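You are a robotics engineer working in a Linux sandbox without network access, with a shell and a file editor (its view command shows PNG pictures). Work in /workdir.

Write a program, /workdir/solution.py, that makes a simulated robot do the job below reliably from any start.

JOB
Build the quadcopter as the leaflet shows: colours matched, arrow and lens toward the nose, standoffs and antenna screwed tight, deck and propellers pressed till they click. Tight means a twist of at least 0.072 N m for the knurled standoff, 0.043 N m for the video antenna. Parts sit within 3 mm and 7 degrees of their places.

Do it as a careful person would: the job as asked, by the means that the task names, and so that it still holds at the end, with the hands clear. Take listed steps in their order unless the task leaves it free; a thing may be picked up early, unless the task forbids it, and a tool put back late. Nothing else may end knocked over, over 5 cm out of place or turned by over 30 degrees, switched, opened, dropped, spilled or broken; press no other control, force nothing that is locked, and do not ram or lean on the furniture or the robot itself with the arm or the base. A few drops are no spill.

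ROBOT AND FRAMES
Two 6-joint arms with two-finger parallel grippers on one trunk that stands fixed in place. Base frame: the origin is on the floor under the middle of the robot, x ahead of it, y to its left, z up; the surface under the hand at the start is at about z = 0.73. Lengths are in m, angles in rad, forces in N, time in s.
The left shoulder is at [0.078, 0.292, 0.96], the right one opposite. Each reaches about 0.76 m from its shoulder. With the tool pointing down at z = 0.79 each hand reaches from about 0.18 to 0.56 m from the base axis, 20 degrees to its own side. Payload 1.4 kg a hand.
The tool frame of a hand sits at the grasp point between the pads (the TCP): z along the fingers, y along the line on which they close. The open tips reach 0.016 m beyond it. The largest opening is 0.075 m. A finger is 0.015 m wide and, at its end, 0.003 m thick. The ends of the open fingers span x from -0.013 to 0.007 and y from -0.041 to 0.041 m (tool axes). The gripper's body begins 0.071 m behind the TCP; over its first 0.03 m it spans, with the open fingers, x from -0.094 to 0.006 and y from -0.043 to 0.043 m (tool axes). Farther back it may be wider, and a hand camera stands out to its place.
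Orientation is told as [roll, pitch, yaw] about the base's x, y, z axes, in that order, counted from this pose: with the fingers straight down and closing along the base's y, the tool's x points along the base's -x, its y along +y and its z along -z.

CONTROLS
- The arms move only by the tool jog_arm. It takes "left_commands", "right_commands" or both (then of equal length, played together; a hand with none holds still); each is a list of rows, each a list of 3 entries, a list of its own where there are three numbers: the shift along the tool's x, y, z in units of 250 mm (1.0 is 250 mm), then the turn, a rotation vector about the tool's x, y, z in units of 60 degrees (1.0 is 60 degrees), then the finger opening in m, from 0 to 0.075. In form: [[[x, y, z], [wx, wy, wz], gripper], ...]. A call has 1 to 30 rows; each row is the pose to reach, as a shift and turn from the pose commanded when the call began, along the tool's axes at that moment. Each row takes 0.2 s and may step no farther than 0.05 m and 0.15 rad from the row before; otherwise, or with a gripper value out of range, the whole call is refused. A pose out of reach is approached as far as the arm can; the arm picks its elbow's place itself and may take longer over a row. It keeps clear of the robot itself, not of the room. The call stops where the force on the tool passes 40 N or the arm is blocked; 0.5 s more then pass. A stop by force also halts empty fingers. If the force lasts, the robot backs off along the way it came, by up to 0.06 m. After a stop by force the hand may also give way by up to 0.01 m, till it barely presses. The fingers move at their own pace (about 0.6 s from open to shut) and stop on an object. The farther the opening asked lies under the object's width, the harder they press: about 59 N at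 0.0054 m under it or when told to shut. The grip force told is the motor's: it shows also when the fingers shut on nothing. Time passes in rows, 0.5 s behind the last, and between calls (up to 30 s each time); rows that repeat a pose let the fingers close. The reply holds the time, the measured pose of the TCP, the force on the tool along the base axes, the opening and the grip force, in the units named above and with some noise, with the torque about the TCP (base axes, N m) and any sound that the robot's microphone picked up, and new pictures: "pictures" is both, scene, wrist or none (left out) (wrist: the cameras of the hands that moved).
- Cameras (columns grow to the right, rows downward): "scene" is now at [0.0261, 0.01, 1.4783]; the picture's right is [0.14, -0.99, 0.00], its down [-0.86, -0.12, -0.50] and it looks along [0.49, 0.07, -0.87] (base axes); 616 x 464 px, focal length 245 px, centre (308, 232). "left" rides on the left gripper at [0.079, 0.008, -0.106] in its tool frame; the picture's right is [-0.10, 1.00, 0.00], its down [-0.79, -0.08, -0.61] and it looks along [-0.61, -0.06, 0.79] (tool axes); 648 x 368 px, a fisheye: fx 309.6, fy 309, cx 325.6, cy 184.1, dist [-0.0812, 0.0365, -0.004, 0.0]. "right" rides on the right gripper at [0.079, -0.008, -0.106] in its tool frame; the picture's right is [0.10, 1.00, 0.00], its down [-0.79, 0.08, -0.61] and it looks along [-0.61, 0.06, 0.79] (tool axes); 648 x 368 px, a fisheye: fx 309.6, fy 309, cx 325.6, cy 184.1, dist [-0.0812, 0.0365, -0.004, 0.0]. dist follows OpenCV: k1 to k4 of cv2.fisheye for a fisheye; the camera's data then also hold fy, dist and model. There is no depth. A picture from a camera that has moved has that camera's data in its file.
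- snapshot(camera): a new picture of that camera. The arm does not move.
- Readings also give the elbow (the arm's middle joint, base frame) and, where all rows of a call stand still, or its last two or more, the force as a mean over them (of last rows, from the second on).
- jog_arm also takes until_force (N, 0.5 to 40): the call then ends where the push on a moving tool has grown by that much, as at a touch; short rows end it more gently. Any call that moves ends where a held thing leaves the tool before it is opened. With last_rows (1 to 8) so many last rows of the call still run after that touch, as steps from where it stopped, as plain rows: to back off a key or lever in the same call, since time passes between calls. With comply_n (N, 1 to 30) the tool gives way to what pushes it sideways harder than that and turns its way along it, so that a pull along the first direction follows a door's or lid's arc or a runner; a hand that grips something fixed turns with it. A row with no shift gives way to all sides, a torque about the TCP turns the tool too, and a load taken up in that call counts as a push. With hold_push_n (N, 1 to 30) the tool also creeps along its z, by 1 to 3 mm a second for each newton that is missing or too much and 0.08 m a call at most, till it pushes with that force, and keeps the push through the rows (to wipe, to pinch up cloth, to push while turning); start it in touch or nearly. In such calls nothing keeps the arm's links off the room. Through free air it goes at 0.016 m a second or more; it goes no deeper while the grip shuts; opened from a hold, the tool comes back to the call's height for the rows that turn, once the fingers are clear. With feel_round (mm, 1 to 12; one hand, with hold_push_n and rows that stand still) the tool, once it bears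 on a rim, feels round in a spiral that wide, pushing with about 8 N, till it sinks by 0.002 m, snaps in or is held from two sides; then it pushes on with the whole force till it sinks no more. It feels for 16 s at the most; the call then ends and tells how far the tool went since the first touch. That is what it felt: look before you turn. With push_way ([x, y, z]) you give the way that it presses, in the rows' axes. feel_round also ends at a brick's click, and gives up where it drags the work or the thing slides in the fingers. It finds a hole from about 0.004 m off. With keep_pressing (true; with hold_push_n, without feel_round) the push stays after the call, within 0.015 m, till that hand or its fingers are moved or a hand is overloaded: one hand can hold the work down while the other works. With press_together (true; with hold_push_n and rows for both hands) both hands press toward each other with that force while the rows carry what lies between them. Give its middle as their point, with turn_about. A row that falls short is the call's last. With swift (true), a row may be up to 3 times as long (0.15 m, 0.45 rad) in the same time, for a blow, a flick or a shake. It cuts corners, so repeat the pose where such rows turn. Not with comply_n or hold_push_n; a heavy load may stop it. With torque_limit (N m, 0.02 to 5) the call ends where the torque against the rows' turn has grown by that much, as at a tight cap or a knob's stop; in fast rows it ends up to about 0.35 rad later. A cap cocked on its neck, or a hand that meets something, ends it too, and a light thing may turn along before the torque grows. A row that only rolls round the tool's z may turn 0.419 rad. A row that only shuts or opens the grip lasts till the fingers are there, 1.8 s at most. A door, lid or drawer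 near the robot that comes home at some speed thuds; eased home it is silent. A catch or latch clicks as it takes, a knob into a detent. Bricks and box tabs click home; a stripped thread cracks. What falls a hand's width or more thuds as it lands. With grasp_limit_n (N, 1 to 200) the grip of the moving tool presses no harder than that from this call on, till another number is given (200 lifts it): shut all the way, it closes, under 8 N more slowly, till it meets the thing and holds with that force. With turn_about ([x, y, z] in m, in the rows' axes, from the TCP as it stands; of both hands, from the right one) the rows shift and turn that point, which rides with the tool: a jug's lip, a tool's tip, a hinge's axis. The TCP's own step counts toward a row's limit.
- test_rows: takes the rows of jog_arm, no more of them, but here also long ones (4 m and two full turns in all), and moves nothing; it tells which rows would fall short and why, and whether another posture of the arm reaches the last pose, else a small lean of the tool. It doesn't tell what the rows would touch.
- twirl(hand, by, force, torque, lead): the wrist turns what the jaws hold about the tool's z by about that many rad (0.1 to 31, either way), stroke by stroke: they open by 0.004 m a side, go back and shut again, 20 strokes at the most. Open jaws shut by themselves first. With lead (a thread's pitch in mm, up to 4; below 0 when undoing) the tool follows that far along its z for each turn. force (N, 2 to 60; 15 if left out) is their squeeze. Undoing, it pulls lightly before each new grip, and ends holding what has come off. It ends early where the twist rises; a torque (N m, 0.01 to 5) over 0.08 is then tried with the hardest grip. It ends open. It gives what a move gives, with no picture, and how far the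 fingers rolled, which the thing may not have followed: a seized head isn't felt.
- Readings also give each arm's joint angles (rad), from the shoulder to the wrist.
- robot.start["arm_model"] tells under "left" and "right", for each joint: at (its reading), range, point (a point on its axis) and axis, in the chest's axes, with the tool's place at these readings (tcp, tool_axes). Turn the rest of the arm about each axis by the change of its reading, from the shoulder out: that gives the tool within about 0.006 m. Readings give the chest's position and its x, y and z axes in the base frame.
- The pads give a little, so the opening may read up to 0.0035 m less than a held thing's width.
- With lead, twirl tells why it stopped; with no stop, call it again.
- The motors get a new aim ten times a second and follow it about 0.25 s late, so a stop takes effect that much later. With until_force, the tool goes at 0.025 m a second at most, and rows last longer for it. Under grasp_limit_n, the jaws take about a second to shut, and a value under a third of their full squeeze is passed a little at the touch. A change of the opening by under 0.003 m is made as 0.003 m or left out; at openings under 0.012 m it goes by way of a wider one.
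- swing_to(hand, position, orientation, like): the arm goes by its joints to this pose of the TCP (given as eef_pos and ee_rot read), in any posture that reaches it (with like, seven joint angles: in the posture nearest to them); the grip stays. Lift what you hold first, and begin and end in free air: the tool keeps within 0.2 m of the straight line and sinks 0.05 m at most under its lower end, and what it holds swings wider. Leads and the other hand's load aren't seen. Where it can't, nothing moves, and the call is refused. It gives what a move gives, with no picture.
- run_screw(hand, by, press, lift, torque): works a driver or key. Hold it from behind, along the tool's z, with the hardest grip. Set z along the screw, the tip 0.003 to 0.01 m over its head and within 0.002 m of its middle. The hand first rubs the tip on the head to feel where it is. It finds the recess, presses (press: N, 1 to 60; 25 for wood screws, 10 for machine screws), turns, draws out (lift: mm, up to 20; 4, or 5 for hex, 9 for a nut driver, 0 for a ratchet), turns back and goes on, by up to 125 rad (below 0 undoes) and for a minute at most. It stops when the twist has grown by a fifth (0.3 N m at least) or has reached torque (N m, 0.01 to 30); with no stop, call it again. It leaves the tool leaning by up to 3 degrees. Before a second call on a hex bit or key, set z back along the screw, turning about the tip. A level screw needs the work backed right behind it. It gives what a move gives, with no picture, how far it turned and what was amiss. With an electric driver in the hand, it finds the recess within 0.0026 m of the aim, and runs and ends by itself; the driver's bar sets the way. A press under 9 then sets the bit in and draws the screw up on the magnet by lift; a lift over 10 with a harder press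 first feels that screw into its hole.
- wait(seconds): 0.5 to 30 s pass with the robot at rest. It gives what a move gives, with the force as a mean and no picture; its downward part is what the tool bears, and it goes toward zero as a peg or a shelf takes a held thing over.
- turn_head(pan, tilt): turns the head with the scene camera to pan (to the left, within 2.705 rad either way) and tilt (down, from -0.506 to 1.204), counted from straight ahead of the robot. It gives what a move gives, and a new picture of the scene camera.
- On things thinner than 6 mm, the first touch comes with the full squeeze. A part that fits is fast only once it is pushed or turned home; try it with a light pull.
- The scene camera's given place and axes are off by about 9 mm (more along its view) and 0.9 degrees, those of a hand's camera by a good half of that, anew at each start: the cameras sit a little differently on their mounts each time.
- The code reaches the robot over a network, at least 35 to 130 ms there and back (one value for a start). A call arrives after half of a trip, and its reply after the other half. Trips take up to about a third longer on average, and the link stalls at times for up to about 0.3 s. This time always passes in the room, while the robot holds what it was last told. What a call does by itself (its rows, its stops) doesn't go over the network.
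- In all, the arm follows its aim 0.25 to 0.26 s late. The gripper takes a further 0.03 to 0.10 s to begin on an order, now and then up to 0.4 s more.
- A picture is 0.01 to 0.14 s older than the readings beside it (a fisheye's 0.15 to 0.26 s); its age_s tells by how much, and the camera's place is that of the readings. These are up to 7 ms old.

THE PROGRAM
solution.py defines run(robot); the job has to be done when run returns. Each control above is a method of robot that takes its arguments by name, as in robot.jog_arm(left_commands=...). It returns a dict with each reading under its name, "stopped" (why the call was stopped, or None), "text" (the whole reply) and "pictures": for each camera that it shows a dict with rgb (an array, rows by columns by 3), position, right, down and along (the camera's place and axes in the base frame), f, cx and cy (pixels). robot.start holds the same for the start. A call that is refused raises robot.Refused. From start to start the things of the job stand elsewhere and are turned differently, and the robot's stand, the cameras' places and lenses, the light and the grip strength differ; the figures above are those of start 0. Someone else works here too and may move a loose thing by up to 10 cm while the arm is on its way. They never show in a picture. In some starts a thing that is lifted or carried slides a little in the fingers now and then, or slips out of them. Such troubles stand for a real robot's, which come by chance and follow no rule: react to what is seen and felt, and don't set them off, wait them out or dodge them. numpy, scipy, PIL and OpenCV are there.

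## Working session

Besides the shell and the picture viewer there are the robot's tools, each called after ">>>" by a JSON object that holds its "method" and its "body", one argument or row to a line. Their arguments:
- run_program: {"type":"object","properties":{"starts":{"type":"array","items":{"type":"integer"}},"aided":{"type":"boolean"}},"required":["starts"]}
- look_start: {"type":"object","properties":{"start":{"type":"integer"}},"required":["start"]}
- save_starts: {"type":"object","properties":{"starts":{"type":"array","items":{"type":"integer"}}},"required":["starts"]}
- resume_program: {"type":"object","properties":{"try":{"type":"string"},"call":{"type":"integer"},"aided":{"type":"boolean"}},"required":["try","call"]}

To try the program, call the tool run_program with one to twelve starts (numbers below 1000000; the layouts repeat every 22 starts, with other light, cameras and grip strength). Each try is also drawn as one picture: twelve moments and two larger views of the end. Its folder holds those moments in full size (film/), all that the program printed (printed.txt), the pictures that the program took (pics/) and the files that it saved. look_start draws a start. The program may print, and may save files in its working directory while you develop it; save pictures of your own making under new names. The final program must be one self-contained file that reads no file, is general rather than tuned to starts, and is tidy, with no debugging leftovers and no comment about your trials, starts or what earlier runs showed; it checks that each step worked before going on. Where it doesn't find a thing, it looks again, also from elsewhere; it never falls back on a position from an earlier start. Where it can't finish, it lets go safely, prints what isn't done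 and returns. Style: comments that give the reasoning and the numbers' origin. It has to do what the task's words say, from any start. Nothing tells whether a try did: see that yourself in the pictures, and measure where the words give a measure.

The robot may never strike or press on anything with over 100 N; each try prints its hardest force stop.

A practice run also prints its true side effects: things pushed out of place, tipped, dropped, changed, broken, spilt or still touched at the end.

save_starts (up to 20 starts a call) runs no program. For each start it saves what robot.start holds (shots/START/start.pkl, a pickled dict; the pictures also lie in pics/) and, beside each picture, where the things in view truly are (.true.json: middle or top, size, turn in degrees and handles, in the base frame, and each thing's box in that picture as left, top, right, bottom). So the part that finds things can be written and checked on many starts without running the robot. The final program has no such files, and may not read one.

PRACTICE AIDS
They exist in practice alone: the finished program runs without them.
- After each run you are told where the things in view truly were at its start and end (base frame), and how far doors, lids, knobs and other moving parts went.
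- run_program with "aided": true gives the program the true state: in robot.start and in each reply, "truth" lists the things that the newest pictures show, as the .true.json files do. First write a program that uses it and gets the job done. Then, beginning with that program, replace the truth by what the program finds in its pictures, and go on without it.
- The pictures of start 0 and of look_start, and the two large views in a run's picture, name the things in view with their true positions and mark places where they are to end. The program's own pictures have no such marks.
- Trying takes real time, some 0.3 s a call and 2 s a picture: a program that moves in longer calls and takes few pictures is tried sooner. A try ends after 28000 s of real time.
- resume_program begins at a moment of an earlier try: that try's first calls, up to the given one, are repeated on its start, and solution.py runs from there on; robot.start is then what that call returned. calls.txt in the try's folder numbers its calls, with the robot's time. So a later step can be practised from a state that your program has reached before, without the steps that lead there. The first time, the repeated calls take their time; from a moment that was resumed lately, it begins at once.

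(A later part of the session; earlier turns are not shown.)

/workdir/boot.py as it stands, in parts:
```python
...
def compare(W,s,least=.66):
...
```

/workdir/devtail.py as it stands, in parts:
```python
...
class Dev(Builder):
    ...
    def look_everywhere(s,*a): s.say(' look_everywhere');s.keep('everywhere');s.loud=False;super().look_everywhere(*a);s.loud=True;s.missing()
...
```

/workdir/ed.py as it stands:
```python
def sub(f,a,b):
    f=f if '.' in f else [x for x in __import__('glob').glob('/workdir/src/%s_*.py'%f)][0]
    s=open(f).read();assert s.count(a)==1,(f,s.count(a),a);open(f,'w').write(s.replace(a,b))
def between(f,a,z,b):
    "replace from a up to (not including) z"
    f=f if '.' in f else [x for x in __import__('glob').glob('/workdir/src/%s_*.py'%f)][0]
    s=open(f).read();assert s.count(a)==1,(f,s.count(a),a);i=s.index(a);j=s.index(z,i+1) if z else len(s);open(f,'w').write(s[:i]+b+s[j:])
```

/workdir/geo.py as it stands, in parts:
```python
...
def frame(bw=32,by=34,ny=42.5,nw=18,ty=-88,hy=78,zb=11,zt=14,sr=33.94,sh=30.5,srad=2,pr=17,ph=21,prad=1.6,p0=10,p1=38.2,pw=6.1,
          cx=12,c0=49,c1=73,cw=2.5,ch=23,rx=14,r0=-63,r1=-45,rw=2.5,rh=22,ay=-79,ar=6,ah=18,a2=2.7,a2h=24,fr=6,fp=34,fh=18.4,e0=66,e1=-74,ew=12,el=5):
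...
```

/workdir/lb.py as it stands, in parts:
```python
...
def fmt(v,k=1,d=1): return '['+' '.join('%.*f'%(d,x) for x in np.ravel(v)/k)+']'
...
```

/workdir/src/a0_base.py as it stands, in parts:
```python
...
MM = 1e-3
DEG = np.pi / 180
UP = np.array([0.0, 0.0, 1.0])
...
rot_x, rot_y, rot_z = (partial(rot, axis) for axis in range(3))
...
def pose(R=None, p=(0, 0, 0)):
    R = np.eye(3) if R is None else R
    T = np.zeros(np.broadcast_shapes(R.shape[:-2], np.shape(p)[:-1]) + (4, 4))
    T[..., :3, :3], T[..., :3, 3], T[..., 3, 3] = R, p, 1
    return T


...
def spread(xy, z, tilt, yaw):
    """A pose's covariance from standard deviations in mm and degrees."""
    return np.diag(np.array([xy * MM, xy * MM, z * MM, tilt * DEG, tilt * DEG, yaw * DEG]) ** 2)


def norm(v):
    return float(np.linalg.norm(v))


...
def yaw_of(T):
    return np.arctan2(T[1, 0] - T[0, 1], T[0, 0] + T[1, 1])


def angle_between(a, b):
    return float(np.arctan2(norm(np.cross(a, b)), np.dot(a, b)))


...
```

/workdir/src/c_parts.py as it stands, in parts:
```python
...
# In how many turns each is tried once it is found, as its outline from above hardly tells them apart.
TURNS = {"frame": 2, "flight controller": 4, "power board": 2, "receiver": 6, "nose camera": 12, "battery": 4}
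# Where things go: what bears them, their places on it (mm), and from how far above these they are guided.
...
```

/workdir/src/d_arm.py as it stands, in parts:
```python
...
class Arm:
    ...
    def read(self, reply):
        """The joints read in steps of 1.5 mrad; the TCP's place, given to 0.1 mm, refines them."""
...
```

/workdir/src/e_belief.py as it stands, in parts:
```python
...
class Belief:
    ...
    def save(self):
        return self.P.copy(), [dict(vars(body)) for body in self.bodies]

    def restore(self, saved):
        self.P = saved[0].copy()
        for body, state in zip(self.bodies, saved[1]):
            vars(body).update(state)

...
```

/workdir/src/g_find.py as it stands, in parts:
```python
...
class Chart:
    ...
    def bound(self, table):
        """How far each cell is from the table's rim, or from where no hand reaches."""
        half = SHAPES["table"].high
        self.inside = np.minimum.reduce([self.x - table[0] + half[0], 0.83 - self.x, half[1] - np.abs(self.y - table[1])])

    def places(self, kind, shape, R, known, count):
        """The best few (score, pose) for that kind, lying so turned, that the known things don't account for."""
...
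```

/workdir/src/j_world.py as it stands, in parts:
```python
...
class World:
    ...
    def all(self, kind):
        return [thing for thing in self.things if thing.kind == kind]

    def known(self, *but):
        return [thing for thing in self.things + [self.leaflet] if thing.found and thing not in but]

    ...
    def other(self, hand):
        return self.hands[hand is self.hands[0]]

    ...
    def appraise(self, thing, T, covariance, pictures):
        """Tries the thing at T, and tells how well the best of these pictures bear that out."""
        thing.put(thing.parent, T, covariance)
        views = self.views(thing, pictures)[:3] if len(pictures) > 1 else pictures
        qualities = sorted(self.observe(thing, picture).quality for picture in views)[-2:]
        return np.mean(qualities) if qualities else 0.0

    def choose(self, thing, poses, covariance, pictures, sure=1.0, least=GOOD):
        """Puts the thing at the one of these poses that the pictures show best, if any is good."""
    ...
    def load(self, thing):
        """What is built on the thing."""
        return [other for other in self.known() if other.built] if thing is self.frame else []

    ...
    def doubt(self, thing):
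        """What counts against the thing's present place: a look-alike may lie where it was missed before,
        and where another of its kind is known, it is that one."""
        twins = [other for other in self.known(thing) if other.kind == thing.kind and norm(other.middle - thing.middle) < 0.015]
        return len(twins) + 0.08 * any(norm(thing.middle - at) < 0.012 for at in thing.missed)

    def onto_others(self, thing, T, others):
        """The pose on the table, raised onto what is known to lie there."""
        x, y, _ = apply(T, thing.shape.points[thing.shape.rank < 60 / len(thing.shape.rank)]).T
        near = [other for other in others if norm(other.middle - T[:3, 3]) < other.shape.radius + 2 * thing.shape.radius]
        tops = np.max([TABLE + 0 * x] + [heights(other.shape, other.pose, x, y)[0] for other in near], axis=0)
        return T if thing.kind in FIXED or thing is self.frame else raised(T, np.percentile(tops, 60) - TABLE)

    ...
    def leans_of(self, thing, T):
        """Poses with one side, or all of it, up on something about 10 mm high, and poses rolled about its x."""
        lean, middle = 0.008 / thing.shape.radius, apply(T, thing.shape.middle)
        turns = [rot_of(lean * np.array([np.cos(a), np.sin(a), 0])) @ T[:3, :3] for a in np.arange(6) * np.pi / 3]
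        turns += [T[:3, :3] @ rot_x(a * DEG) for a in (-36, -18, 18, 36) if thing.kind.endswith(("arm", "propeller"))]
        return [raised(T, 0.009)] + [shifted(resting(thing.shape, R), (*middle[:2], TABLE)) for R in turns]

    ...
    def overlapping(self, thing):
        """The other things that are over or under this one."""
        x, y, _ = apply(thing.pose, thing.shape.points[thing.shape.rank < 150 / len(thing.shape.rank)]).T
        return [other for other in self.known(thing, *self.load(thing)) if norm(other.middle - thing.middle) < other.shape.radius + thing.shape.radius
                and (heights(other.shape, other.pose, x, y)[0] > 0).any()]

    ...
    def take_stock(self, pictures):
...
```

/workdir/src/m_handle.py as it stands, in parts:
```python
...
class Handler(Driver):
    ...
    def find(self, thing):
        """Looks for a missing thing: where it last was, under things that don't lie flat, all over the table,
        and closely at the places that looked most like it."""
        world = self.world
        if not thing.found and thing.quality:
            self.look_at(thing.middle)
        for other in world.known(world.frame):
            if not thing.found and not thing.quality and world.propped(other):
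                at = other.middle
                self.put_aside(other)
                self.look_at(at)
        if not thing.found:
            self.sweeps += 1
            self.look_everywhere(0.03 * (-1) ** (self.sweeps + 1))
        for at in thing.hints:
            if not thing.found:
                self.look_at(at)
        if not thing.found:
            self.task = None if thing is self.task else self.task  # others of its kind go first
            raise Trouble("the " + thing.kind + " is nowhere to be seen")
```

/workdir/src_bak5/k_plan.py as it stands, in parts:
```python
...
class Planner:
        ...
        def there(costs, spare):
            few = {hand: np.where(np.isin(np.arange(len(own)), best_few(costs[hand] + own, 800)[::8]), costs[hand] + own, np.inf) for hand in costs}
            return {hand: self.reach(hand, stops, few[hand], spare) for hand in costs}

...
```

```bash
cd /workdir; cat src/n_build.py
```

```text
# ---------------------------------------------------------------------------
# Building, in the leaflet's order.
# ---------------------------------------------------------------------------

STEPS = ["red arm", "blue arm", "clamp plate", "standoff", "power board", "flight controller", "receiver", "nose camera",
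         "antenna", "deck", "battery", "red propeller", "blue propeller"]
# How far these stand above their places till they are pressed or screwed home (mm).
PROUD = {"deck": 1.2, "red propeller": 1.2, "blue propeller": 1.2, "standoff": 3, "antenna": 2}
# For what is screwed: the turn that takes it home (rad; threads of 4 and 3 turns), and the grip (N), the push (N) and
# the twist (N m) of the last stroke. These twists are about 1.5 times what the task asks.
THREADS = {"standoff": (25.5, FULL, 10, 0.1), "antenna": (19.6, 28, 6, 0.07)}
LIGHT = 12  # a grip (N) that slips on a screw that is home, before the frame turns along
LOOSE = 3.65  # a standoff that is a stroke (rad) short of home stands 0.4 mm above the plate, and leaves the arms free
ASKEW = 0.0015  # how far to the side of its place a motor is left: half of what the task allows
# Where a hole may truly be, around where it is seen. The arm lands 0.7 mm off its aim, by chance.
SPOTS = np.stack(np.meshgrid(*[np.arange(-4, 4.1, 0.25) * MM] * 2), axis=-1).reshape(-1, 2)
ODDS = np.exp(-(SPOTS ** 2).sum(axis=1) / 0.001 ** 2) + 0.05 * np.exp(-(SPOTS ** 2).sum(axis=1) / 0.0028 ** 2)
LANDING = np.exp(-(distances(SPOTS, SPOTS) / 0.0013) ** 2)


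class Builder(Handler):
    def note(self, reply):
        """A catch snaps as it takes and pops as it lets go. The one that was heard is the one nearest to a hand."""
        super().note(reply)
        placed = [thing for thing in self.world.things if thing.kind in PRESSED and thing.place]
        for sound in re.findall("snap|click|pop", str(reply.get("heard"))) if placed else []:
            thing = min(placed, key=lambda thing: min(norm(thing.middle - hand.pose[:3, 3]) for hand in self.hands))
            thing.clicked = sound != "pop"
            thing.fast &= thing.clicked
        return reply

    def set_up(self):
        self.world.take_stock(self.survey())
        self.present()

    def undone(self):
        return [kind for kind in STEPS if not all(thing.fast for thing in self.world.all(kind))]

    def build(self):
        """Does step after step. After trouble it looks again and goes on from how things are. Tells whether it got through."""
        for kind in STEPS:
            for _ in range(6 + 5 * KINDS[kind]):
                if kind in self.undone():
                    self.attempt(self.advance, kind)
            if kind in self.undone():
                return False
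        return True

    def attempt(self, step, *arguments):
        try:
            self.recover()
            step(*arguments)
        except Exception as trouble:  # also a refused call; whatever it is, the hands must end safe
            print("Trying again:", trouble)
            self.troubled = True
            return False
        for hand in self.hands:
            hand.arm.wary = 0.0
        return True

    def insist(self, step):
        return any(self.attempt(step) for _ in range(3))

    def advance(self, kind):
        """Puts one thing of that kind in its place and makes it fast. The standoffs are all run down first, and tightened
        once the arms that they clamp are square."""
        world = self.world
        self.find(world.frame)
        if world.site is None or norm(step_between(world.frame.pose, world.site) * np.repeat([1, 0.1], 3)) > 0.02:
            self.place_frame()
        left = [thing for thing in world.all(kind) if not thing.fast]
        early = [thing for thing in left if kind == "standoff" and not (thing.built and thing.turned > THREADS[kind][0] - LOOSE - 0.1)]
        if self.task not in (early or left):
            self.task = min(early or left, key=lambda thing: (not thing.found, norm(thing.middle - world.frame.middle)))
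        thing = self.task
        self.find(thing)
        if not thing.built:
            self.install(thing)
        if kind in SCREWED:
            self.screw(thing, LOOSE if early else 0)
        elif not thing.fast:
            self.press_again(thing)
        if early == [thing]:
            self.insist(self.square_arms)

    def make_room(self, site):
        loose = self.world.loose()
        for thing, room in zip(loose, list(rooms(self.world, site[None], loose))):
            if room[0] < 0.011:
                self.uncover(thing)
                self.put_aside(thing)

    def place_frame(self):
        """Moves the frame to where it is best built on, unless something is on it already, and clears the table around it."""
        world = self.world
        sites, costs = choose_sites(world)
        stays = costs[0] <= costs.min() + 1 or world.load(world.frame)
        number = None if stays else self.planner(world.frame).onto(sites[1:], costs[1:]).number
        world.site = site = sites[0] if stays else sites[1 + (np.argmin(costs[1:]) if number is None else number)]
        try:
            self.make_room(site)
            if not stays:
                self.set_down(self.fetch(world.frame, site[None]).hand, site)
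        finally:
            world.site = None
        world.site = world.frame.pose

    def seats(self, kind):
        """The free places for that kind: what bears each, and the pose on that."""
        bearer, places, _ = SEATS[kind]
        taken = [thing.middle for thing in self.world.all(kind) if thing.built]
        return [(body, place @ pose(R)) for body in self.world.all(bearer) for place in places for R in spins(kind)
                if all(norm(apply(body.pose @ place, SHAPES[kind].middle) - at) > 0.02 for at in taken)]

    def inspect(self, hand, bearer):
        """Looks at the thing in the hand and at what is to bear it. From over the deck or a motor little of the frame is seen,
        so there it is only the second choice."""
        picture, world = self.look(hand), self.world
        if hand.held:
            self.check_hold(hand, picture)
        if bearer.kind in ("frame", "clamp plate") or not world.follow(bearer, picture, NUDGED):
            self.sight(world.frame, picture)
        if bearer.kind == "clamp plate":
            world.observe(bearer, picture, spread(0.3, 0, 0, 1.5))
        return picture

    def thread(self, hand, bearer, place):
        """Gets the held thing onto its pins or into its socket: lowers it lightly, and if it doesn't sink home,
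        lifts it and tries where the hole is likeliest to be after all the tries so far."""
        thing, lead = hand.held, SEATS[hand.held.kind][2] * MM

        def over(height, aside=(0, 0)):
            return shifted(bearer.pose @ place, (*aside, height)) @ inv(thing.local)

        self.travel(hand, over(lead + 0.022))
        self.inspect(hand, bearer)
        odds, drift = ODDS, np.zeros(2)
        for hop in range(15):
            if hop:
                self.glide(hand, raised(hand.pose, lead + 0.008 - self.offset(thing, bearer, place)[2]), 0.008, free=False)
            if hop % 3 == 2:  # the tries may have dragged the frame, so they tell less after a new look
                self.inspect(hand, bearer)
                odds = odds ** 0.7 * ODDS ** 0.3
            aim = SPOTS[np.argmax(LANDING @ odds)]
            self.close_in(hand, over(lead + 0.005, aim - drift))
            self.glide(hand, over(lead - 0.005, aim - drift), 0.003, free=False)
            landed = self.offset(thing, bearer, place)
            if landed[2] < lead - 0.0013 and self.lower(hand, bearer, place):
                return
            drift += 0.4 * (landed[:2] - aim)
            odds = odds * (1 - 0.85 * np.exp(-(distances(SPOTS, landed[None, :2])[:, 0] / 0.0009) ** 2))
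        raise Trouble("the " + thing.kind + " doesn't go on")

    def offset(self, thing, bearer, place):
        return thing.pose[:3, 3] - (bearer.pose @ place)[:3, 3]

    def lower(self, hand, bearer, place):
        """Lowers the held thing for as long as it follows, the more boldly the farther it is in. Tells whether it got home."""
        thing = hand.held
        lead, rest = SEATS[thing.kind][2] * MM, PROUD.get(thing.kind, 0) * MM
        home = min(rest + 0.003, (rest + lead) / 2 - 0.0006)
        for _ in range(4):
            x, y, before = self.offset(thing, bearer, place)
            aim = shifted(bearer.pose @ place, (x / 2, y / 2, max(2.5 * before - 1.5 * lead - 0.005, rest - 0.004)))
            self.glide(hand, aim @ inv(thing.local), 0.004, free=False)
            height = self.offset(thing, bearer, place)[2]
            if height < home - 0.001 or height > before - 0.0015:
                break
        if home < height < lead - 0.004:
            self.lean_on(hand, 9)
            self.ease(hand)
        return self.offset(thing, bearer, place)[2] < home

    def press(self, hand):
        """Pushes harder and harder till the held thing clicks; deck and propellers do at 11 to 20 N. The push is then taken
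        down to a light one, as going back to where the hand stood would pull at the catch."""
        q = hand.q
        for force in (11, 19, 27, 33):
            if hand.held.clicked or self.lean_on(hand, force, q)["short"] or norm(hand.pose[:3, 3] - hand.pose_at(q)[:3, 3]) > 0.009:
                break
        self.lean_on(hand, 4, q)
        if not hand.held.clicked:
            self.shunned.append((hand.held, hand, hand.pose))

    def press_again(self, thing):
        hand = self.grasp(thing, Planner.at_rest).hand
        self.press(hand)
        self.let_go(hand, thing.place[0])
        if not thing.clicked:
            raise Trouble("the " + thing.kind + " doesn't click")
        self.enter(thing, True)

    def on_screw(self, thing, yaws):
        """The tool's poses, with these headings, for turning the thing."""
        bearer, place = thing.place
        return pose(rot_z(yaws) @ DOWN, apply(bearer.pose @ place, (0, 0, SCREWED[thing.kind] * MM)) + 0.0165 * UP)

    def best_stroke(self, thing, gap):
        """The hand for a screw, and the heading at the start and the length of its longest clockwise stroke."""
        yaws, ground, strokes = np.arange(72) * -5 * DEG, self.world.ground(thing), []
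        tools = self.on_screw(thing, yaws)
        cramp = np.minimum(ground.cramp(tools, gap), 8)
        for hand in self.hands:
            parked = norm(hand.q - hand.arm.parked) < 0.1
            cost = np.minimum(posture(self.world, ground, hand, tools, gap) + cramp + 0.7 * parked, 1e6)
            strokes += [(cost[np.arange(i, i + n + 1) % 72].sum() - 10 * n, hand, yaws[i], n * 5 * DEG) for i in range(72) for n in range(4, 43)]
        cost, *stroke = min(strokes, key=lambda stroke: stroke[0])
        if cost > 1e5:
            raise Trouble("no hand can turn the " + thing.kind)
        return stroke

    def screw(self, thing, short):
        """Turns the thing in strokes with a light grip, till it is so many rad short of home. One that is home is then tightened
        with a firm grip. Only the rise of the twist tells that it is tight; without that, more strokes follow."""
        needed, squeeze, push, twist = THREADS[thing.kind]
        bearer, hand_width = thing.place[0], PINCHES[thing.kind][0][2] * MM
        gap = hand_width + 2 * SPARE + 0.002
        hand, first, longest = self.best_stroke(thing, gap)
        hand.width, hand.arm.opening = hand_width, gap
        self.park(self.world.other(hand))
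        self.travel(hand, raised(self.on_screw(thing, first), 0.03))
        self.inspect(hand, bearer)
        self.close_in(hand, self.on_screw(thing, first))
        for stroke in range(int(needed / longest) + 12):
            left = needed - short - thing.turned
            last = left < 0.01
            by = min(0.6, longest) if last else left / np.ceil(left / longest)
            if stroke % 2 or last:
                self.inspect(hand, bearer)
            if norm((hand.pose - self.on_screw(thing, first))[:3, 3]) > 0.0015:
                self.glide(hand, self.on_screw(thing, first), 0.004)
            self.set_fingers(hand, 0, squeeze if last else LIGHT)
            if not self.grips_it(hand):
                thing.miss()
                raise Trouble("the " + thing.kind + " isn't on its thread")
            reply = self.twist(hand, thing, by, push, torque_limit=twist) if last else self.twist(hand, thing, by, 4)
            tight = last and (reply["stopped"] or hand.arm.torque[2] > twist + 0.03)
            thing.turned += -longest if last else by
            self.ease(hand)
            self.set_fingers(hand, gap)
            bearer.loosen(spread(1, 0, 0, 3 if last else 1))
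            if tight or short and by > left - 0.01:
                self.enter(thing, not short)
                self.rise(hand, HOVER)
                return
            heading = first - (first - yaw_of(hand.pose @ pose(DOWN)) + 0.5) % (2 * np.pi) + 0.5
            self.move({hand: hand.joints_for(self.on_screw(thing, np.linspace(heading, first, int(abs(first - heading) / 0.13) + 2)[1:]))})
        raise Trouble("the " + thing.kind + " doesn't get tight")

    def swing_of(self, thing, pictures):
        """How far an arm's motor is seen to the side of its place. The arm swings by up to 4 degrees, about a point next to its stud."""
        seat = thing.place[0].pose @ thing.place[1]
        A = lever(seat[:3, :3] @ (-0.03, 0, 0))
        thing.put(thing.place[0], seat, A @ spread(0.2, 0.1, 0.1, 3) @ A.T)
        for picture in self.world.views(thing, pictures):
            self.world.observe(thing, picture)
        self.present()
        return abs(apply(inv(thing.place[0].pose @ thing.place[1]) @ thing.pose, (MOTOR * MM, 0, 0))[1])

    def square_arms(self):
        """Turning the standoffs works the frame round a little, and the arms lag behind."""
        for _ in range(3):
            pictures = self.look_over()
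            askew = [thing for thing in self.world.all("red arm") + self.world.all("blue arm") if self.swing_of(thing, pictures) > ASKEW]
            if not askew:
                return
            for thing in askew:
                self.square(thing)

    def square(self, thing):
        """The fingers move more finely than the arm. So the hand goes 2 mm past the motor's place, and they close till one
        of them has pushed the motor there."""
        plan = self.straddle(thing, Planner.crosswise)
        hand, goal = plan.hand, thing.place[0].pose @ thing.place[1] @ plan.grip
        side = np.sign(apply(inv(goal) @ thing.pose @ plan.grip, PAD_MIDDLE)[1])
        self.glide(hand, goal @ pose(None, (0, -0.002 * side, 0)), 0.003)
        past = max(-side * apply(inv(goal) @ hand.pose, PAD_MIDDLE)[1], 0)
        for spare in (past, past + SPARE):
            self.set_fingers(hand, plan.width + 2 * spare)
        self.rise(hand, HOVER)
        self.shunned.pop()
        self.enter(thing, True)

    def twist(self, hand, thing, by, force, **options):
        """Clockwise about the screw's axis, which the pads have centred."""
        axis = apply(inv(hand.pose), self.on_screw(thing, 0.0)[:3, 3]) * (1, 0, 1)
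        about, turns = pose(None, apply(hand.pose, axis)), np.linspace(0, -by, int(by / (0.06 if options else 0.13)) + 2)[1:]
        poses = about @ pose(rot_z(turns)) @ inv(about) @ hand.pose
        if options:  # the push mustn't count as twist
            self.lean_on(hand, force)
        return self.push_along(hand, poses, force, **options)

    def install(self, thing):
        seats = self.seats(thing.kind)
        plan = self.fetch(thing, np.array([bearer.pose @ place for bearer, place in seats]))
        hand, thing.place, thing.turned, thing.clicked = plan.hand, seats[plan.number], 0.0, False
        self.shunned.append((thing, hand, plan.goal @ plan.grip))
        self.thread(hand, *thing.place)
        self.shunned.pop()
        thing.stud = 5.0  # a standoff that went on is surely the right way up
        if thing.kind in PRESSED:
            self.press(hand)
        self.let_go(hand, thing.place[0])
        if thing.clicked:
            self.enter(thing, True)
            return
        thing.loosen(spread(1, 1, 1.5, 1.5))
        picture = self.inspect(hand, thing.place[0])
        self.sight(thing, picture)
        if not self.sits(thing, *thing.place):
            raise Trouble("the " + thing.kind + " doesn't sit right")
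        self.enter(thing, thing.kind not in PROUD)
        self.world.observe(thing, picture)

    def sits(self, thing, bearer, place):
        """Whether the thing is seen in that place. One picture tells heights only to about 2 mm."""
        middle = pose(None, thing.shape.middle)
        seats = raised(bearer.pose @ place @ pose(spins(thing.kind)), PROUD.get(thing.kind, 0) * MM)
        seat = max(seats, key=lambda seat: (seat * thing.pose)[:3, :3].sum())
        miss = step_between(thing.pose @ middle, seat @ middle)
        free = thing.kind in SCREWED or thing.kind.endswith("propeller")  # to turn about its z
        turn = angle_between(thing.pose[:3, 2], seat[:3, 2]) if free else norm(miss[3:])
        return norm(miss[:3] * (1, 1, 0.65)) < 0.0035 and turn < 6.5 * DEG

    def enter(self, thing, fast):
        """Takes the thing as built in."""
        bearer, place = thing.place
        if thing.kind == "clamp plate":  # it is the same in each quarter turn, and must pass the frame's heading on to the boards
            place = pose(None, place[:3, 3])
        spin = yaw_of(inv(bearer.pose @ place) @ thing.pose) * thing.kind.endswith("propeller")
        proud = 0 if fast or thing.turned else PROUD[thing.kind] * MM
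        thing.put(bearer, raised(bearer.pose @ place @ pose(rot_z(spin)), proud), spread(0.3, 0.2, 0.3, 1.5))
        thing.found, thing.built, thing.fast = True, True, fast

    def review(self, pictures, chart):
        """A thing that has left the fingers over its place may have dropped into it."""
        super().review(pictures, chart)
        thing = self.task
        if thing and thing.place and not thing.built:
            bearer, place = thing.place
            turns = np.arange(0, np.pi, 0.2) if thing.kind.endswith("propeller") else [0]
            poses = [raised(bearer.pose @ place @ pose(rot_z(a)), PROUD.get(thing.kind, 0) * MM) for a in turns]
            quality = self.world.choose(thing, poses, spread(1.5, 3, 3, 5), pictures, 1.0, max(GOOD, thing.quality * thing.found))
            if quality:
                thing.found, thing.quality = True, quality
            self.present()
            if thing.found and self.sits(thing, bearer, place):
                self.enter(thing, thing.kind not in PROUD)

    def look_over(self):
        """Pictures of the quadcopter from three sides."""
        world = self.world
        pictures = self.look_around(world.frame.middle)
        if not sum(world.follow(world.frame, picture, NUDGED) for picture in pictures):
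            world.frame.found = False
            self.find(world.frame)
            raise Trouble("the quadcopter has moved")
        return pictures

    def confirm(self):
        """A last look at the things that lie loose in their places. One that is gone counts as not built in."""
        world, pictures = self.world, self.look_over()
        for thing in world.all("receiver") + world.all("nose camera") + world.all("battery"):
            views = world.views(thing, pictures)
            if len(views) > 1 and not sum(world.follow(thing, picture, STILL) for picture in views):
                thing.found = thing.built = thing.fast = False
        self.present()

    def withdraw(self):
        for hand in self.hands:
            self.park(hand)


def run(robot):
    builder = Builder(robot)
    if builder.insist(builder.set_up) and builder.build() and builder.insist(builder.confirm):
        builder.build()
    builder.insist(builder.withdraw)
    print("Not done: " + ", ".join(builder.undone()) if builder.undone() else "The quadcopter is built.")
```

```bash
cd /workdir; cat > e3.py <<'EOF'
exec(open('lb.py').read())
import time
W,pics=load(148,'026');t0=time.time();W.take_stock(pics);print('cpu',time.time()-t0)
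t=W.all('clamp plate')[0];print(t.found,[fmt(h,MM,0) for h in t.hints])
chart=Chart(pics);chart.bound(W.table);known=W.known(t)
pl=chart.places(t.kind,t.shape,np.eye(3),known,8)
for sc,T in pl: print('%.2f'%sc,fmt(T[:3,3],MM,0),'%.0f'%(yaw_of(T)/DEG))
T=W.onto_others(t,pl[0][1],known);print(fmt(T[:3,3],MM))
cov=spread(3,3,3,max(4,0.2/t.shape.radius));before=W.belief.save()
for a in np.arange(0,90,11.25):
    W.belief.restore(before);T1=T@pose(rot_z(a*DEG))
    q=W.appraise(t,T1,cov,pics);T2=t.pose;out='%.0f: %.2f %s yaw %.0f tilt %.0f'%(yaw_of(T1)/DEG,q,fmt(T2[:3,3],MM,0),yaw_of(T2)/DEG,angle_between(T2[:3,2],UP)/DEG)
    W.belief.restore(before);q=W.choose(t,[T2]+W.leans_of(t,T2),cov,pics,1.,.1);T2=t.pose
    print(out,'| lean %.2f %s yaw %.0f tilt %.0f'%(q,fmt(T2[:3,3],MM,0),yaw_of(T2)/DEG,angle_between(T2[:3,2],UP)/DEG))
EOF
./py e3.py; grep -n "GOOD\|SURE\|FAIR" src/f_see.py src/a0_base.py | head
```

```text
cpu 14.505287170410156
False ['[266 -393 743]', '[284 -384 743]']
0.45 [266 -393 730] 20
0.40 [362 345 730] 27
0.40 [341 543 730] 20
0.40 [320 168 730] 7
0.38 [266 -372 730] 7
0.35 [269 255 730] 73
0.34 [371 540 730] 47
0.34 [251 -405 730] 7
[266.0 -393.0 730.0]
20: 0.33 [266 -393 730] yaw 20 tilt 0 | lean 0.34 [266 -395 737] yaw 20 tilt 11
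31: 0.34 [266 -393 730] yaw 31 tilt 0 | lean 0.38 [266 -391 737] yaw 31 tilt 11
43: 0.49 [264 -393 730] yaw 52 tilt 2 | lean 0.62 [261 -393 736] yaw 59 tilt 16
54: 0.60 [262 -394 733] yaw 59 tilt 14 | lean 0.63 [261 -393 738] yaw 59 tilt 17
65: 0.60 [262 -394 733] yaw 59 tilt 14 | lean 0.63 [261 -393 738] yaw 59 tilt 17
76: 0.39 [266 -393 730] yaw 76 tilt 0 | lean 0.41 [266 -393 739] yaw 76 tilt 0
88: 0.31 [266 -393 730] yaw 88 tilt 0 | lean 0.33 [266 -391 736] yaw 88 tilt 11
99: 0.33 [266 -393 730] yaw 99 tilt 0 | lean 0.33 [264 -392 738] yaw 99 tilt 11
src/f_see.py:10:SURE, GOOD, FAIR = 0.68, 0.5, 0.42
```

```bash
cd /workdir; cat src/l_drive.py; cat src/e_belief.py | sed -n 60,185p
```

```text
# ---------------------------------------------------------------------------
# Moving and looking.
# ---------------------------------------------------------------------------

# The survey's views for either hand: the camera's x and its y to the hand's own side (m), the hand's
# turn to that side and its lean forward (degrees). They keep the hands within 0.39 m of the middle,
# as a wall may stand at the table's edge.
SURVEY = [(0.28, 0.14, 0, 3), (0.15, 0.14, 0, 0), (0.15, 0.32, 0, 0), (0.28, 0.32, 0, 3), (0.44, 0.33, -80, 0),
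          (0.38, 0.24, 0, 12), (0.44, 0.17, 80, 0), (0.29, 0.18, 70, 0)]
SURVEY_HEIGHT = 1.06


def straight(A, B, pace):
    """Poses from just after A to B."""
    step = step_between(A, B)
    n = int(max(norm(step[:3]) / pace, norm(step[3:]) / (4 * pace))) + 1
    return np.array([moved(A, step * (k + 1) / n) for k in range(n)])


class Trouble(Exception):
    """A step didn't go as planned; the caller looks again and tries anew."""


class Driver:
    def __init__(self, robot):
        self.robot = robot
        self.world = World([Arm(name, robot.start) for name in ("left", "right")])
        self.hands = self.world.hands
        self.restless = False

    def note(self, reply):
        for hand in self.hands:
            hand.arm.read(reply)
        self.present()
        return reply

    def present(self):
        """Sets the belief's hands where they are now, after work on older pictures."""
        for hand in self.hands:
            hand.stand(hand.arm.q, hand.arm.gap)

    def play(self, aims, hold=0, **options):
        """Sends each hand through its aims. The reply tells whether that was cut short."""
        aims = {hand.arm: hand.arm.fill(some) for hand, some in aims.items()}
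        n = max(map(len, aims.values())) + hold
        for k in range(0, n, 30):
            part = {arm: (rows + rows[-1:] * n)[k:min(k + 30, n)] for arm, rows in aims.items()}
            commands = {arm.name + "_commands": arm.rows(rows, arm.opening) for arm, rows in part.items()}
            reply = self.note(self.robot.jog_arm(**commands, **options))
            fell_short = re.search(r"out of reach.*?row (\d+)", reply["text"])
            refused = bool(fell_short) or "robot's body" in (reply["stopped"] or "")
            reply["short"] = bool(reply["stopped"]) or refused
            for arm, rows in part.items():
                arm.doubt = LOST if reply["short"] else arm.doubt + DRIFT * min(0.05 + norm(rows[-1] - arm.aim), 1.5)
                if fell_short and not reply["stopped"] and norm(arm.force) > 6:  # it goes on pushing as in the row before
                    arm.aim = ([arm.aim] + rows)[min(int(fell_short[1]), len(rows)) - 1]
                else:
                    arm.aim = arm.q.copy() if reply["short"] else rows[-1]
                arm.step = np.zeros(6)
                arm.wary += 0.003 * refused
            if reply["short"]:
                break
        return reply

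    def move(self, paths, hold=1, free=True, **options):
        """Takes each hand along its path of joint angles; free: through free air."""
        trails = {hand: np.array([hand.arm.q, *path]) for hand, path in paths.items()}
        reply = self.play({hand: hand.arm.aims_along(path) for hand, path in paths.items()}, hold, **options)
        if reply["short"] and free:
            raise Trouble(reply["stopped"] or "a pose was out of reach")
        self.restless = max(norm(trail[-1] - trail[-5:][0]) for trail in trails.values()) > 0.15
        for hand, trail in trails.items():
            hand.arm.step = (trail[-1] - trail[-3:][0]) * free
        if free and (not self.restless or any(hand.arm.doubt is LOST for hand in paths)):
            self.settle()
        return reply

    def settle(self):
        """The arms creep on for up to a second after a long move."""
        for _ in range(4):
            if self.restless:
                before = [hand.arm.q for hand in self.hands]
                self.note(self.robot.wait(seconds=0.5))
                self.restless = max(np.abs(hand.arm.q - q).max() for hand, q in zip(self.hands, before)) > 0.003
        for hand in self.hands:
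            if hand.arm.step.any():
                hand.arm.learn()

    def glide(self, hand, T, pace=0.015, **options):
        """Straight to T, at so many metres a row."""
        path = hand.joints_for(straight(hand.pose, T, pace))
        if np.isinf(strain(hand, path[-1:], hand.gap, -0.1)[0]):
            raise Trouble("a pose is out of reach")
        return self.move({hand: path}, **options)

    def close_in(self, hand, T):
        """Straight to T through free air. Where the arm ends well off to a side, it goes on once more."""
        self.glide(hand, T)
        if norm(hand.arm.force) > 10 and norm((hand.pose - T)[:3, 3]) > 0.008:
            raise Trouble("something is in the hand's way")
        if norm((hand.pose - T)[:3, 3] * (1, 1, 0.5)) > 0.0022:
            self.glide(hand, T, 0.004)

    def descend(self, hand, T, within=0.0015):
        """The last few mm down to T, where something may be in the way. Friction may hold the arm short of it; it is then
        aimed lower by as much, which is about 0.6 N for each mm. More than 8 mm isn't friction. Tells how far above T it ends."""
        lower = 0.0
        for _ in range(3):
            self.glide(hand, raised(T, -lower), 0.004, free=False)
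            short = hand.pose[2, 3] - T[2, 3]
            if -0.0028 < short < within or short > 0.008:
                break
            lower += min(short, 0.004) if short > 0 else short / 2
        return short

    def bend(self, hand, q, force):
        return hand.arm.bend(q, PAD_MIDDLE if hand.held is None else apply(hand.held.local, hand.held.shape.middle), force)

    def lean_on(self, hand, force, q=None):
        """Pushes straight down where the joints read q, or where they are."""
        q = hand.q if q is None else q
        bend = self.bend(hand, q, force)
        return self.play({hand: np.linspace(hand.arm.aim, q + bend + hand.arm.trail(q) * np.tanh(bend / 0.01), 5)[1:]}, 1)

    def push_along(self, hand, poses, force, **options):
        """Through the poses, pushing straight down all the way."""
        path = hand.joints_for(poses)
        return self.play({hand: [aim + self.bend(hand, q, force) for aim, q in zip(hand.arm.aims_along(path), path)]}, **options)

    def ease(self, hand):
        """Takes the push off, so that the hand stays where it is when the fingers open."""
        self.play({hand: np.linspace(hand.arm.aim, hand.q, 3)[1:]})

    def rise(self, hand, by):
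        """Straight up as far as the joints allow. A stop on the way, as when a finger brushes past, doesn't end it;
        the hand then also moves away from the robot's body."""
        goal = raised(hand.pose, by)
        for _ in range(3):
            path = hand.joints_for(straight(hand.pose, goal, 0.012))
            low, high = joint_bounds(path)
            if not self.move({hand: np.clip(path, low - 0.06, high + 0.06)}, 0, False)["short"]:
                return
            goal = shifted(goal, (0.01 * (hand.arm.clearance(hand.q, hand.gap) < 0.01), 0, 0))

    def route(self, hand, goal):
        """Joint angles up, across and down to the goal: as low and direct as the things in the way allow."""
        held, other = hand.held, self.world.other(hand)
        ground, others = self.world.ground(held), other.arm.balls(other.q)
        gap = max(hand.gap, hand.arm.opening)
        points = SKIN[:, :3] + np.outer(SKIN[:, 3], (0, gap / 2, 0))
        if held:
            points = np.vstack([points, apply(held.local, held.shape.points[held.shape.rank < 200 / len(held.shape.rank)])])
        haven, low, routes = hand.arm.base + (0.31, 0.1 * hand.arm.side, 0), min(hand.pose[2, 3], goal[2, 3]), []

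        def lifted(poses, height):
            """The joint angles for the poses when raised to that height, or as far toward it as the joints allow."""
            lifts = np.outer(np.linspace(1, 0, 6), np.maximum(height - poses[:, 2, 3], 0))
            q = hand.joints_for(raised(poses, lifts).reshape(-1, 4, 4))
            fits = np.isfinite(strain(hand, q, gap, -0.02)).reshape(lifts.shape) | (lifts == 0)
            return q.reshape(*lifts.shape, 6)[fits.argmax(axis=0), np.arange(len(poses))]

        for rise in (0, 0.03, 0.06, 0.1, 0.15):
            for pull in (0, 0.07, 0.18):
                legs = []
                for T in (hand.pose, goal):
                    up = hand.pose_at(lifted(T[None], low + rise)[0])
                    inward = (haven - up[:3, 3]) * (1, 1, 0)
                    pulled = straight(up, shifted(up, unit(inward) * min(pull, norm(inward))), 0.04)
                    legs.append(np.vstack([hand.joints_for(np.concatenate([T[None], straight(T, up, 0.03)])), lifted(pulled, low + rise)]))
                a, b = legs[0][-1], legs[1][-1]
                across = hand.pose_at(np.linspace(a, b, int(max(np.abs(b - a).max() / 0.13, norm(b[:3] - a[:3]) / 0.11)) + 2))
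                path = np.vstack([legs[0][1:], lifted(across, low + rise), legs[1][::-1]])
                poses, balls = hand.pose_at(np.vstack([path, (path[1:] + path[:-1]) / 2])), hand.arm.balls(path)
                skin = points @ poses[:, :3, :3].transpose(0, 2, 1) + poses[:, None, :3, 3] - 0.012 * UP
                cramp = np.minimum(CRAMPED[ground.passes(skin, np.ones(len(points)))] / 2, 40)
                trouble = 30 * ground.bars(balls) + np.minimum(strain(hand, path, gap, -0.02) / 2, 60) + 60 * (between_arms(balls, others) < 0)
                routes.append((cramp.sum() + trouble.sum() + 0.1 * len(path) + 10 * rise, path))
        return min(routes, key=lambda route: route[0])[1]

    def travel(self, hand, goal):
        self.move({hand: self.route(hand, goal)})

    def park(self, hand):
        if norm(hand.q - hand.arm.parked) > 0.1:
            self.travel(hand, hand.pose_at(hand.arm.parked))

    def set_fingers(self, hand, opening, squeeze=FULL):
        hand.arm.opening = min(opening, WIDEST)
        options = {} if squeeze == hand.arm.limit else {"grasp_limit_n": squeeze}
        hand.arm.limit = squeeze
        return self.play({hand: [hand.arm.aim]}, **options)

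    def shoot(self, hand):
        self.settle()
        picture = Picture(hand, self.robot.snapshot(camera=hand.name)["pictures"][hand.name])
        picture.beside = self.world.other(hand).pieces()
        return picture

    def look(self, hand):
        self.present()
        picture = self.shoot(hand).develop()
        self.world.observe_fingers(picture)
        return picture

    def survey(self, shift=0.0):
        """Pictures of the whole table from both hands; shift: so much farther ahead and lower than usual."""
        pictures = []
        for x, y, turn, lean in SURVEY:
            paths = {}
            for hand in self.hands:
                side = -hand.arm.side
                R = rot_z(side * turn * DEG) @ rot_y(-lean * DEG) @ DOWN
                paths[hand] = [hand.arm.inverse(pose(R, (x + shift, side * y, SURVEY_HEIGHT - abs(shift)) - R @ hand.camera.local[:3, 3]))]
            self.move(paths)
            pictures += [self.shoot(hand) for hand in self.hands]
        return pictures
    """Something rigid that stands in the room (parent None) or is carried by another body."""

    def __init__(self, belief, parent, local, covariance):
        self.belief, self.parent, self.local = belief, parent, local
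        self.index = belief.enter(self, covariance)

    @property
    def pose(self):
        return self.local if self.parent is None else self.parent.pose @ self.local

    def correct(self, step):
        self.local = moved(self.local, step)

    def axes(self):
        return np.eye(6) if self.parent is None else twice(self.parent.pose[:3, :3])

    def motion(self, point):
        """How the errors move this body, at that point and in base axes."""
        H = np.zeros((6, len(self.belief.P))) if self.parent is None else self.parent.motion(point)
        H[:, self.index] += lever(point - self.pose[:3, 3]) @ self.axes()
        return H

    def attach(self, parent):
        T = self.pose
        H = self.motion(T[:3, 3]) - (0 if parent is None else parent.motion(T[:3, 3]))
        self.parent, self.local = parent, T if parent is None else inv(parent.pose) @ T
        self.belief.transform(self.index, self.axes().T @ H)

    def loosen(self, covariance):
        """It may have moved by that much, in base axes."""
        self.belief.P[self.index, self.index] += self.axes().T @ covariance @ self.axes()

    def put(self, parent, T, covariance):
        """Forgets what was known of the pose."""
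        self.parent, self.local = parent, T if parent is None else inv(parent.pose) @ T
        self.belief.P[self.index] = 0
        self.belief.P[:, self.index] = 0
        self.loosen(covariance)


class Thing(Body):
    def __init__(self, belief, kind):
        super().__init__(belief, None, np.eye(4), np.zeros((6, 6)))
        self.kind, self.shape = kind, SHAPES[kind]
        self.found = self.built = self.fast = False  # fast: also pressed or screwed home, where that is asked
        self.clicked = False
        self.quality = self.stud = self.turned = 0.0
        self.hints, self.missed, self.place = [], [], None

    @property
    def middle(self):
        return apply(self.pose, self.shape.middle)

    def pieces(self):
        return [(self.shape, self.pose)]

    def miss(self):
        """It isn't where it was believed to be."""
        self.found = self.built = False
        self.missed.append(self.middle)


# The hand cameras' nominal mounts, as the task gives them.
def mount_of(side):
    R = rot_z(-side * 5.6 * DEG) @ rot_y(-37.75 * DEG) @ rot_z(np.pi / 2)
    return pose(R, (0.0795, -side * 0.0078, -0.106))


class Hand:
    """Where a hand truly is. Its arm's readings leave out the joints' zeros, how they bend under
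    the arm's weight, the shoulder's true place, and a little sway that changes with the posture.
    The sizes of these come from comparing pictures of known things with the readings."""

    BENDING = np.array([0.0009, 0.003, 0.017, 0.010])  # rad for each N m, joints 2 to 5
    DOUBT = np.diag(np.r_[np.array([0.4, 0.4, 0.4, 2, 1.5, 2]) * DEG, 0.0003, 0.001, 0.008, 0.008] ** 2)
    SWAY = spread(0.6, 0.6, 0.2, 0.2)

    def __init__(self, belief, arm):
        self.belief, self.arm, self.name = belief, arm, arm.name
        self.shoulder = Body(belief, None, pose(rot_y(-0.016), arm.base), spread(5, 4, 0.15, 0))
        self.errors = np.r_[np.zeros(6), self.BENDING, np.zeros(6)]
        self.index = belief.enter(self, block_diag(self.DOUBT, self.SWAY))
        self.q, self.gap = arm.q, arm.gap
        self.correct(0)
        self.camera = Body(belief, self, mount_of(arm.side), spread(4.5, 4.5, 0.4, 0.4))
        self.white = self.held = None

    def correct(self, step):
        self.errors = self.errors + step
        self.pose = self.pose_at(self.q)

    def slack(self, q):
        """How the errors change the joint angles."""
        return np.c_[np.eye(6), np.diag(self.arm.loads(q))[:, 1:5]]

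    def offsets(self, q):
        return self.errors[:6] + self.arm.loads(q) * np.r_[0, self.errors[6:10], 0]

    def pose_at(self, q):
        T = self.arm.forward(q + self.offsets(q))
        return moved(self.shoulder.local @ shifted(T, -self.arm.base), self.errors[10:])

    def joints_for(self, T):
        """The readings at which the tool is truly at T."""
        q = self.arm.inverse(shifted(inv(self.shoulder.local) @ moved(T, -self.errors[10:]), self.arm.base))
        return q - self.offsets(q - self.offsets(q))

    def motion(self, point):
        H, slack = self.shoulder.motion(point), self.slack(self.q)
        H[:, self.index] = np.c_[self.arm.jacobian(self.q + slack @ self.errors[:10], point) @ slack,
                                 lever(point - self.pose[:3, 3])]
        return H

    def stand(self, q, gap):
        travel = norm(q - self.q)
        self.q, self.gap = q, gap
        keep = np.exp(-travel / 3 - (travel / 0.6) ** 2)
        sway = slice(self.index.stop - 6, self.index.stop)
        self.belief.P[sway] *= keep
        self.belief.P[:, sway] *= keep
        self.belief.P[sway, sway] += (1 - keep ** 2) * self.SWAY
        self.correct(np.r_[np.zeros(10), (keep - 1) * self.errors[10:]])

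    def pieces(self):
        fingers = [(shape, self.pose @ pose(None, (0, side * self.gap / 2, 0))) for shape, side in zip(FINGERS, (1, -1))]
        return fingers + [(PALM, self.pose)]
```

```bash
cd /workdir; cp -r src src_bak12; cat > e4.py <<'EOF'
from ed import *
sub('c','''TURNS = {"frame": 2, "flight controller": 4, "power board": 2, "receiver": 6, "nose camera": 12, "battery": 4}''',
'''TURNS = {"frame": 2, "clamp plate": 4, "flight controller": 4, "power board": 2, "receiver": 6, "nose camera": 12, "battery": 4}''')
sub('j','''        """What counts against the thing's present place: a look-alike may lie where it was missed before,
        and where another of its kind is known, it is that one."""
        twins = [other for other in self.known(thing) if other.kind == thing.kind and norm(other.middle - thing.middle) < 0.015]
        return len(twins) + 0.08 * any(norm(thing.middle - at) < 0.012 for at in thing.missed)''',
'''        """What counts against the thing's present place: a look-alike may lie where it was missed before, where another
        of its kind is known it is that one, and it can't be on the quadcopter unless a hand has carried it there."""
        twins = [other for other in self.known(thing) if other.kind == thing.kind and norm(other.middle - thing.middle) < 0.015]
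        astray = not thing.place and any(other.built for other in self.overlapping(thing)) and norm(thing.middle - self.frame.middle) < 0.04
        return len(twins) + astray + 0.08 * any(norm(thing.middle - at) < 0.012 for at in thing.missed)''')
sub('m','''        if not thing.found:
            self.sweeps += 1
            self.look_everywhere(0.03 * (-1) ** (self.sweeps + 1))
        for at in thing.hints:
''','''        if not thing.found:
            self.sweeps += 1
            self.look_everywhere(0.03 * (-1) ** (self.sweeps + 1))
        for at in thing.hints + [at for at in hints if all(norm(at - new) > 0.05 for new in thing.hints)]:
''')
sub('m','''        and closely at the places that looked most like it."""
        world = self.world
''','''        and closely at the places that looked most like it, now and before."""
        world, hints = self.world, thing.hints
''')
EOF
./py e4.py; ./mk; cat > e5.py <<'EOF'
exec(open('lb.py').read())
import sys,time
for a in sys.argv[1:]:
    s,_,run=a.partition(':');s=int(s)
    W,pics=load(s,run or None);t0=time.time();W.take_stock(pics);t=W.all('clamp plate')[0]
    try: txt=compare(W,s%22+44 if s%22<20 else s%22+44,0.5)
    except Exception as e: txt=repr(e)
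    print(s,'%.0fs'%(time.time()-t0),t.found,'%.2f'%t.quality,fmt(t.middle,MM,0),txt,flush=True)
EOF
(./py e5.py 148:026 128:026 132:026 137:026 140:026 46 59 60 > o1.txt &  ./py e5.py 120:025 121:025 124:025 130:025 131:025 63 45 78 > o2.txt; wait); cat o1.txt o2.txt
```

```text
148 16s True 0.63 [259 -396 750] 
128 14s True 0.71 [450 -194 748] 
132 14s True 0.81 [363 195 743] 
137 12s True 0.72 [433 67 743] 
140 13s True 0.86 [279 -230 745] 
46 18s True 0.87 [326 -322 751] flight controller MISSING
59 12s True 0.71 [377 -336 751] power board MISSING, recr 0.95 OFF 6/7
60 16s True 0.61 [259 -396 750] 
120 14s True 0.80 [568 -138 743] 
121 13s True 0.80 [277 -119 743] 
124 12s True 0.77 [291 -83 743] 
130 14s True 0.74 [435 -40 753] FileNotFoundError(2, 'No such file or directory')
131 14s True 0.78 [355 15 743] FileNotFoundError(2, 'No such file or directory')
63 15s True 0.73 [395 -185 749] 
45 15s True 0.73 [192 -349 743] 
78 13s True 0.70 [411 -354 743] 
```

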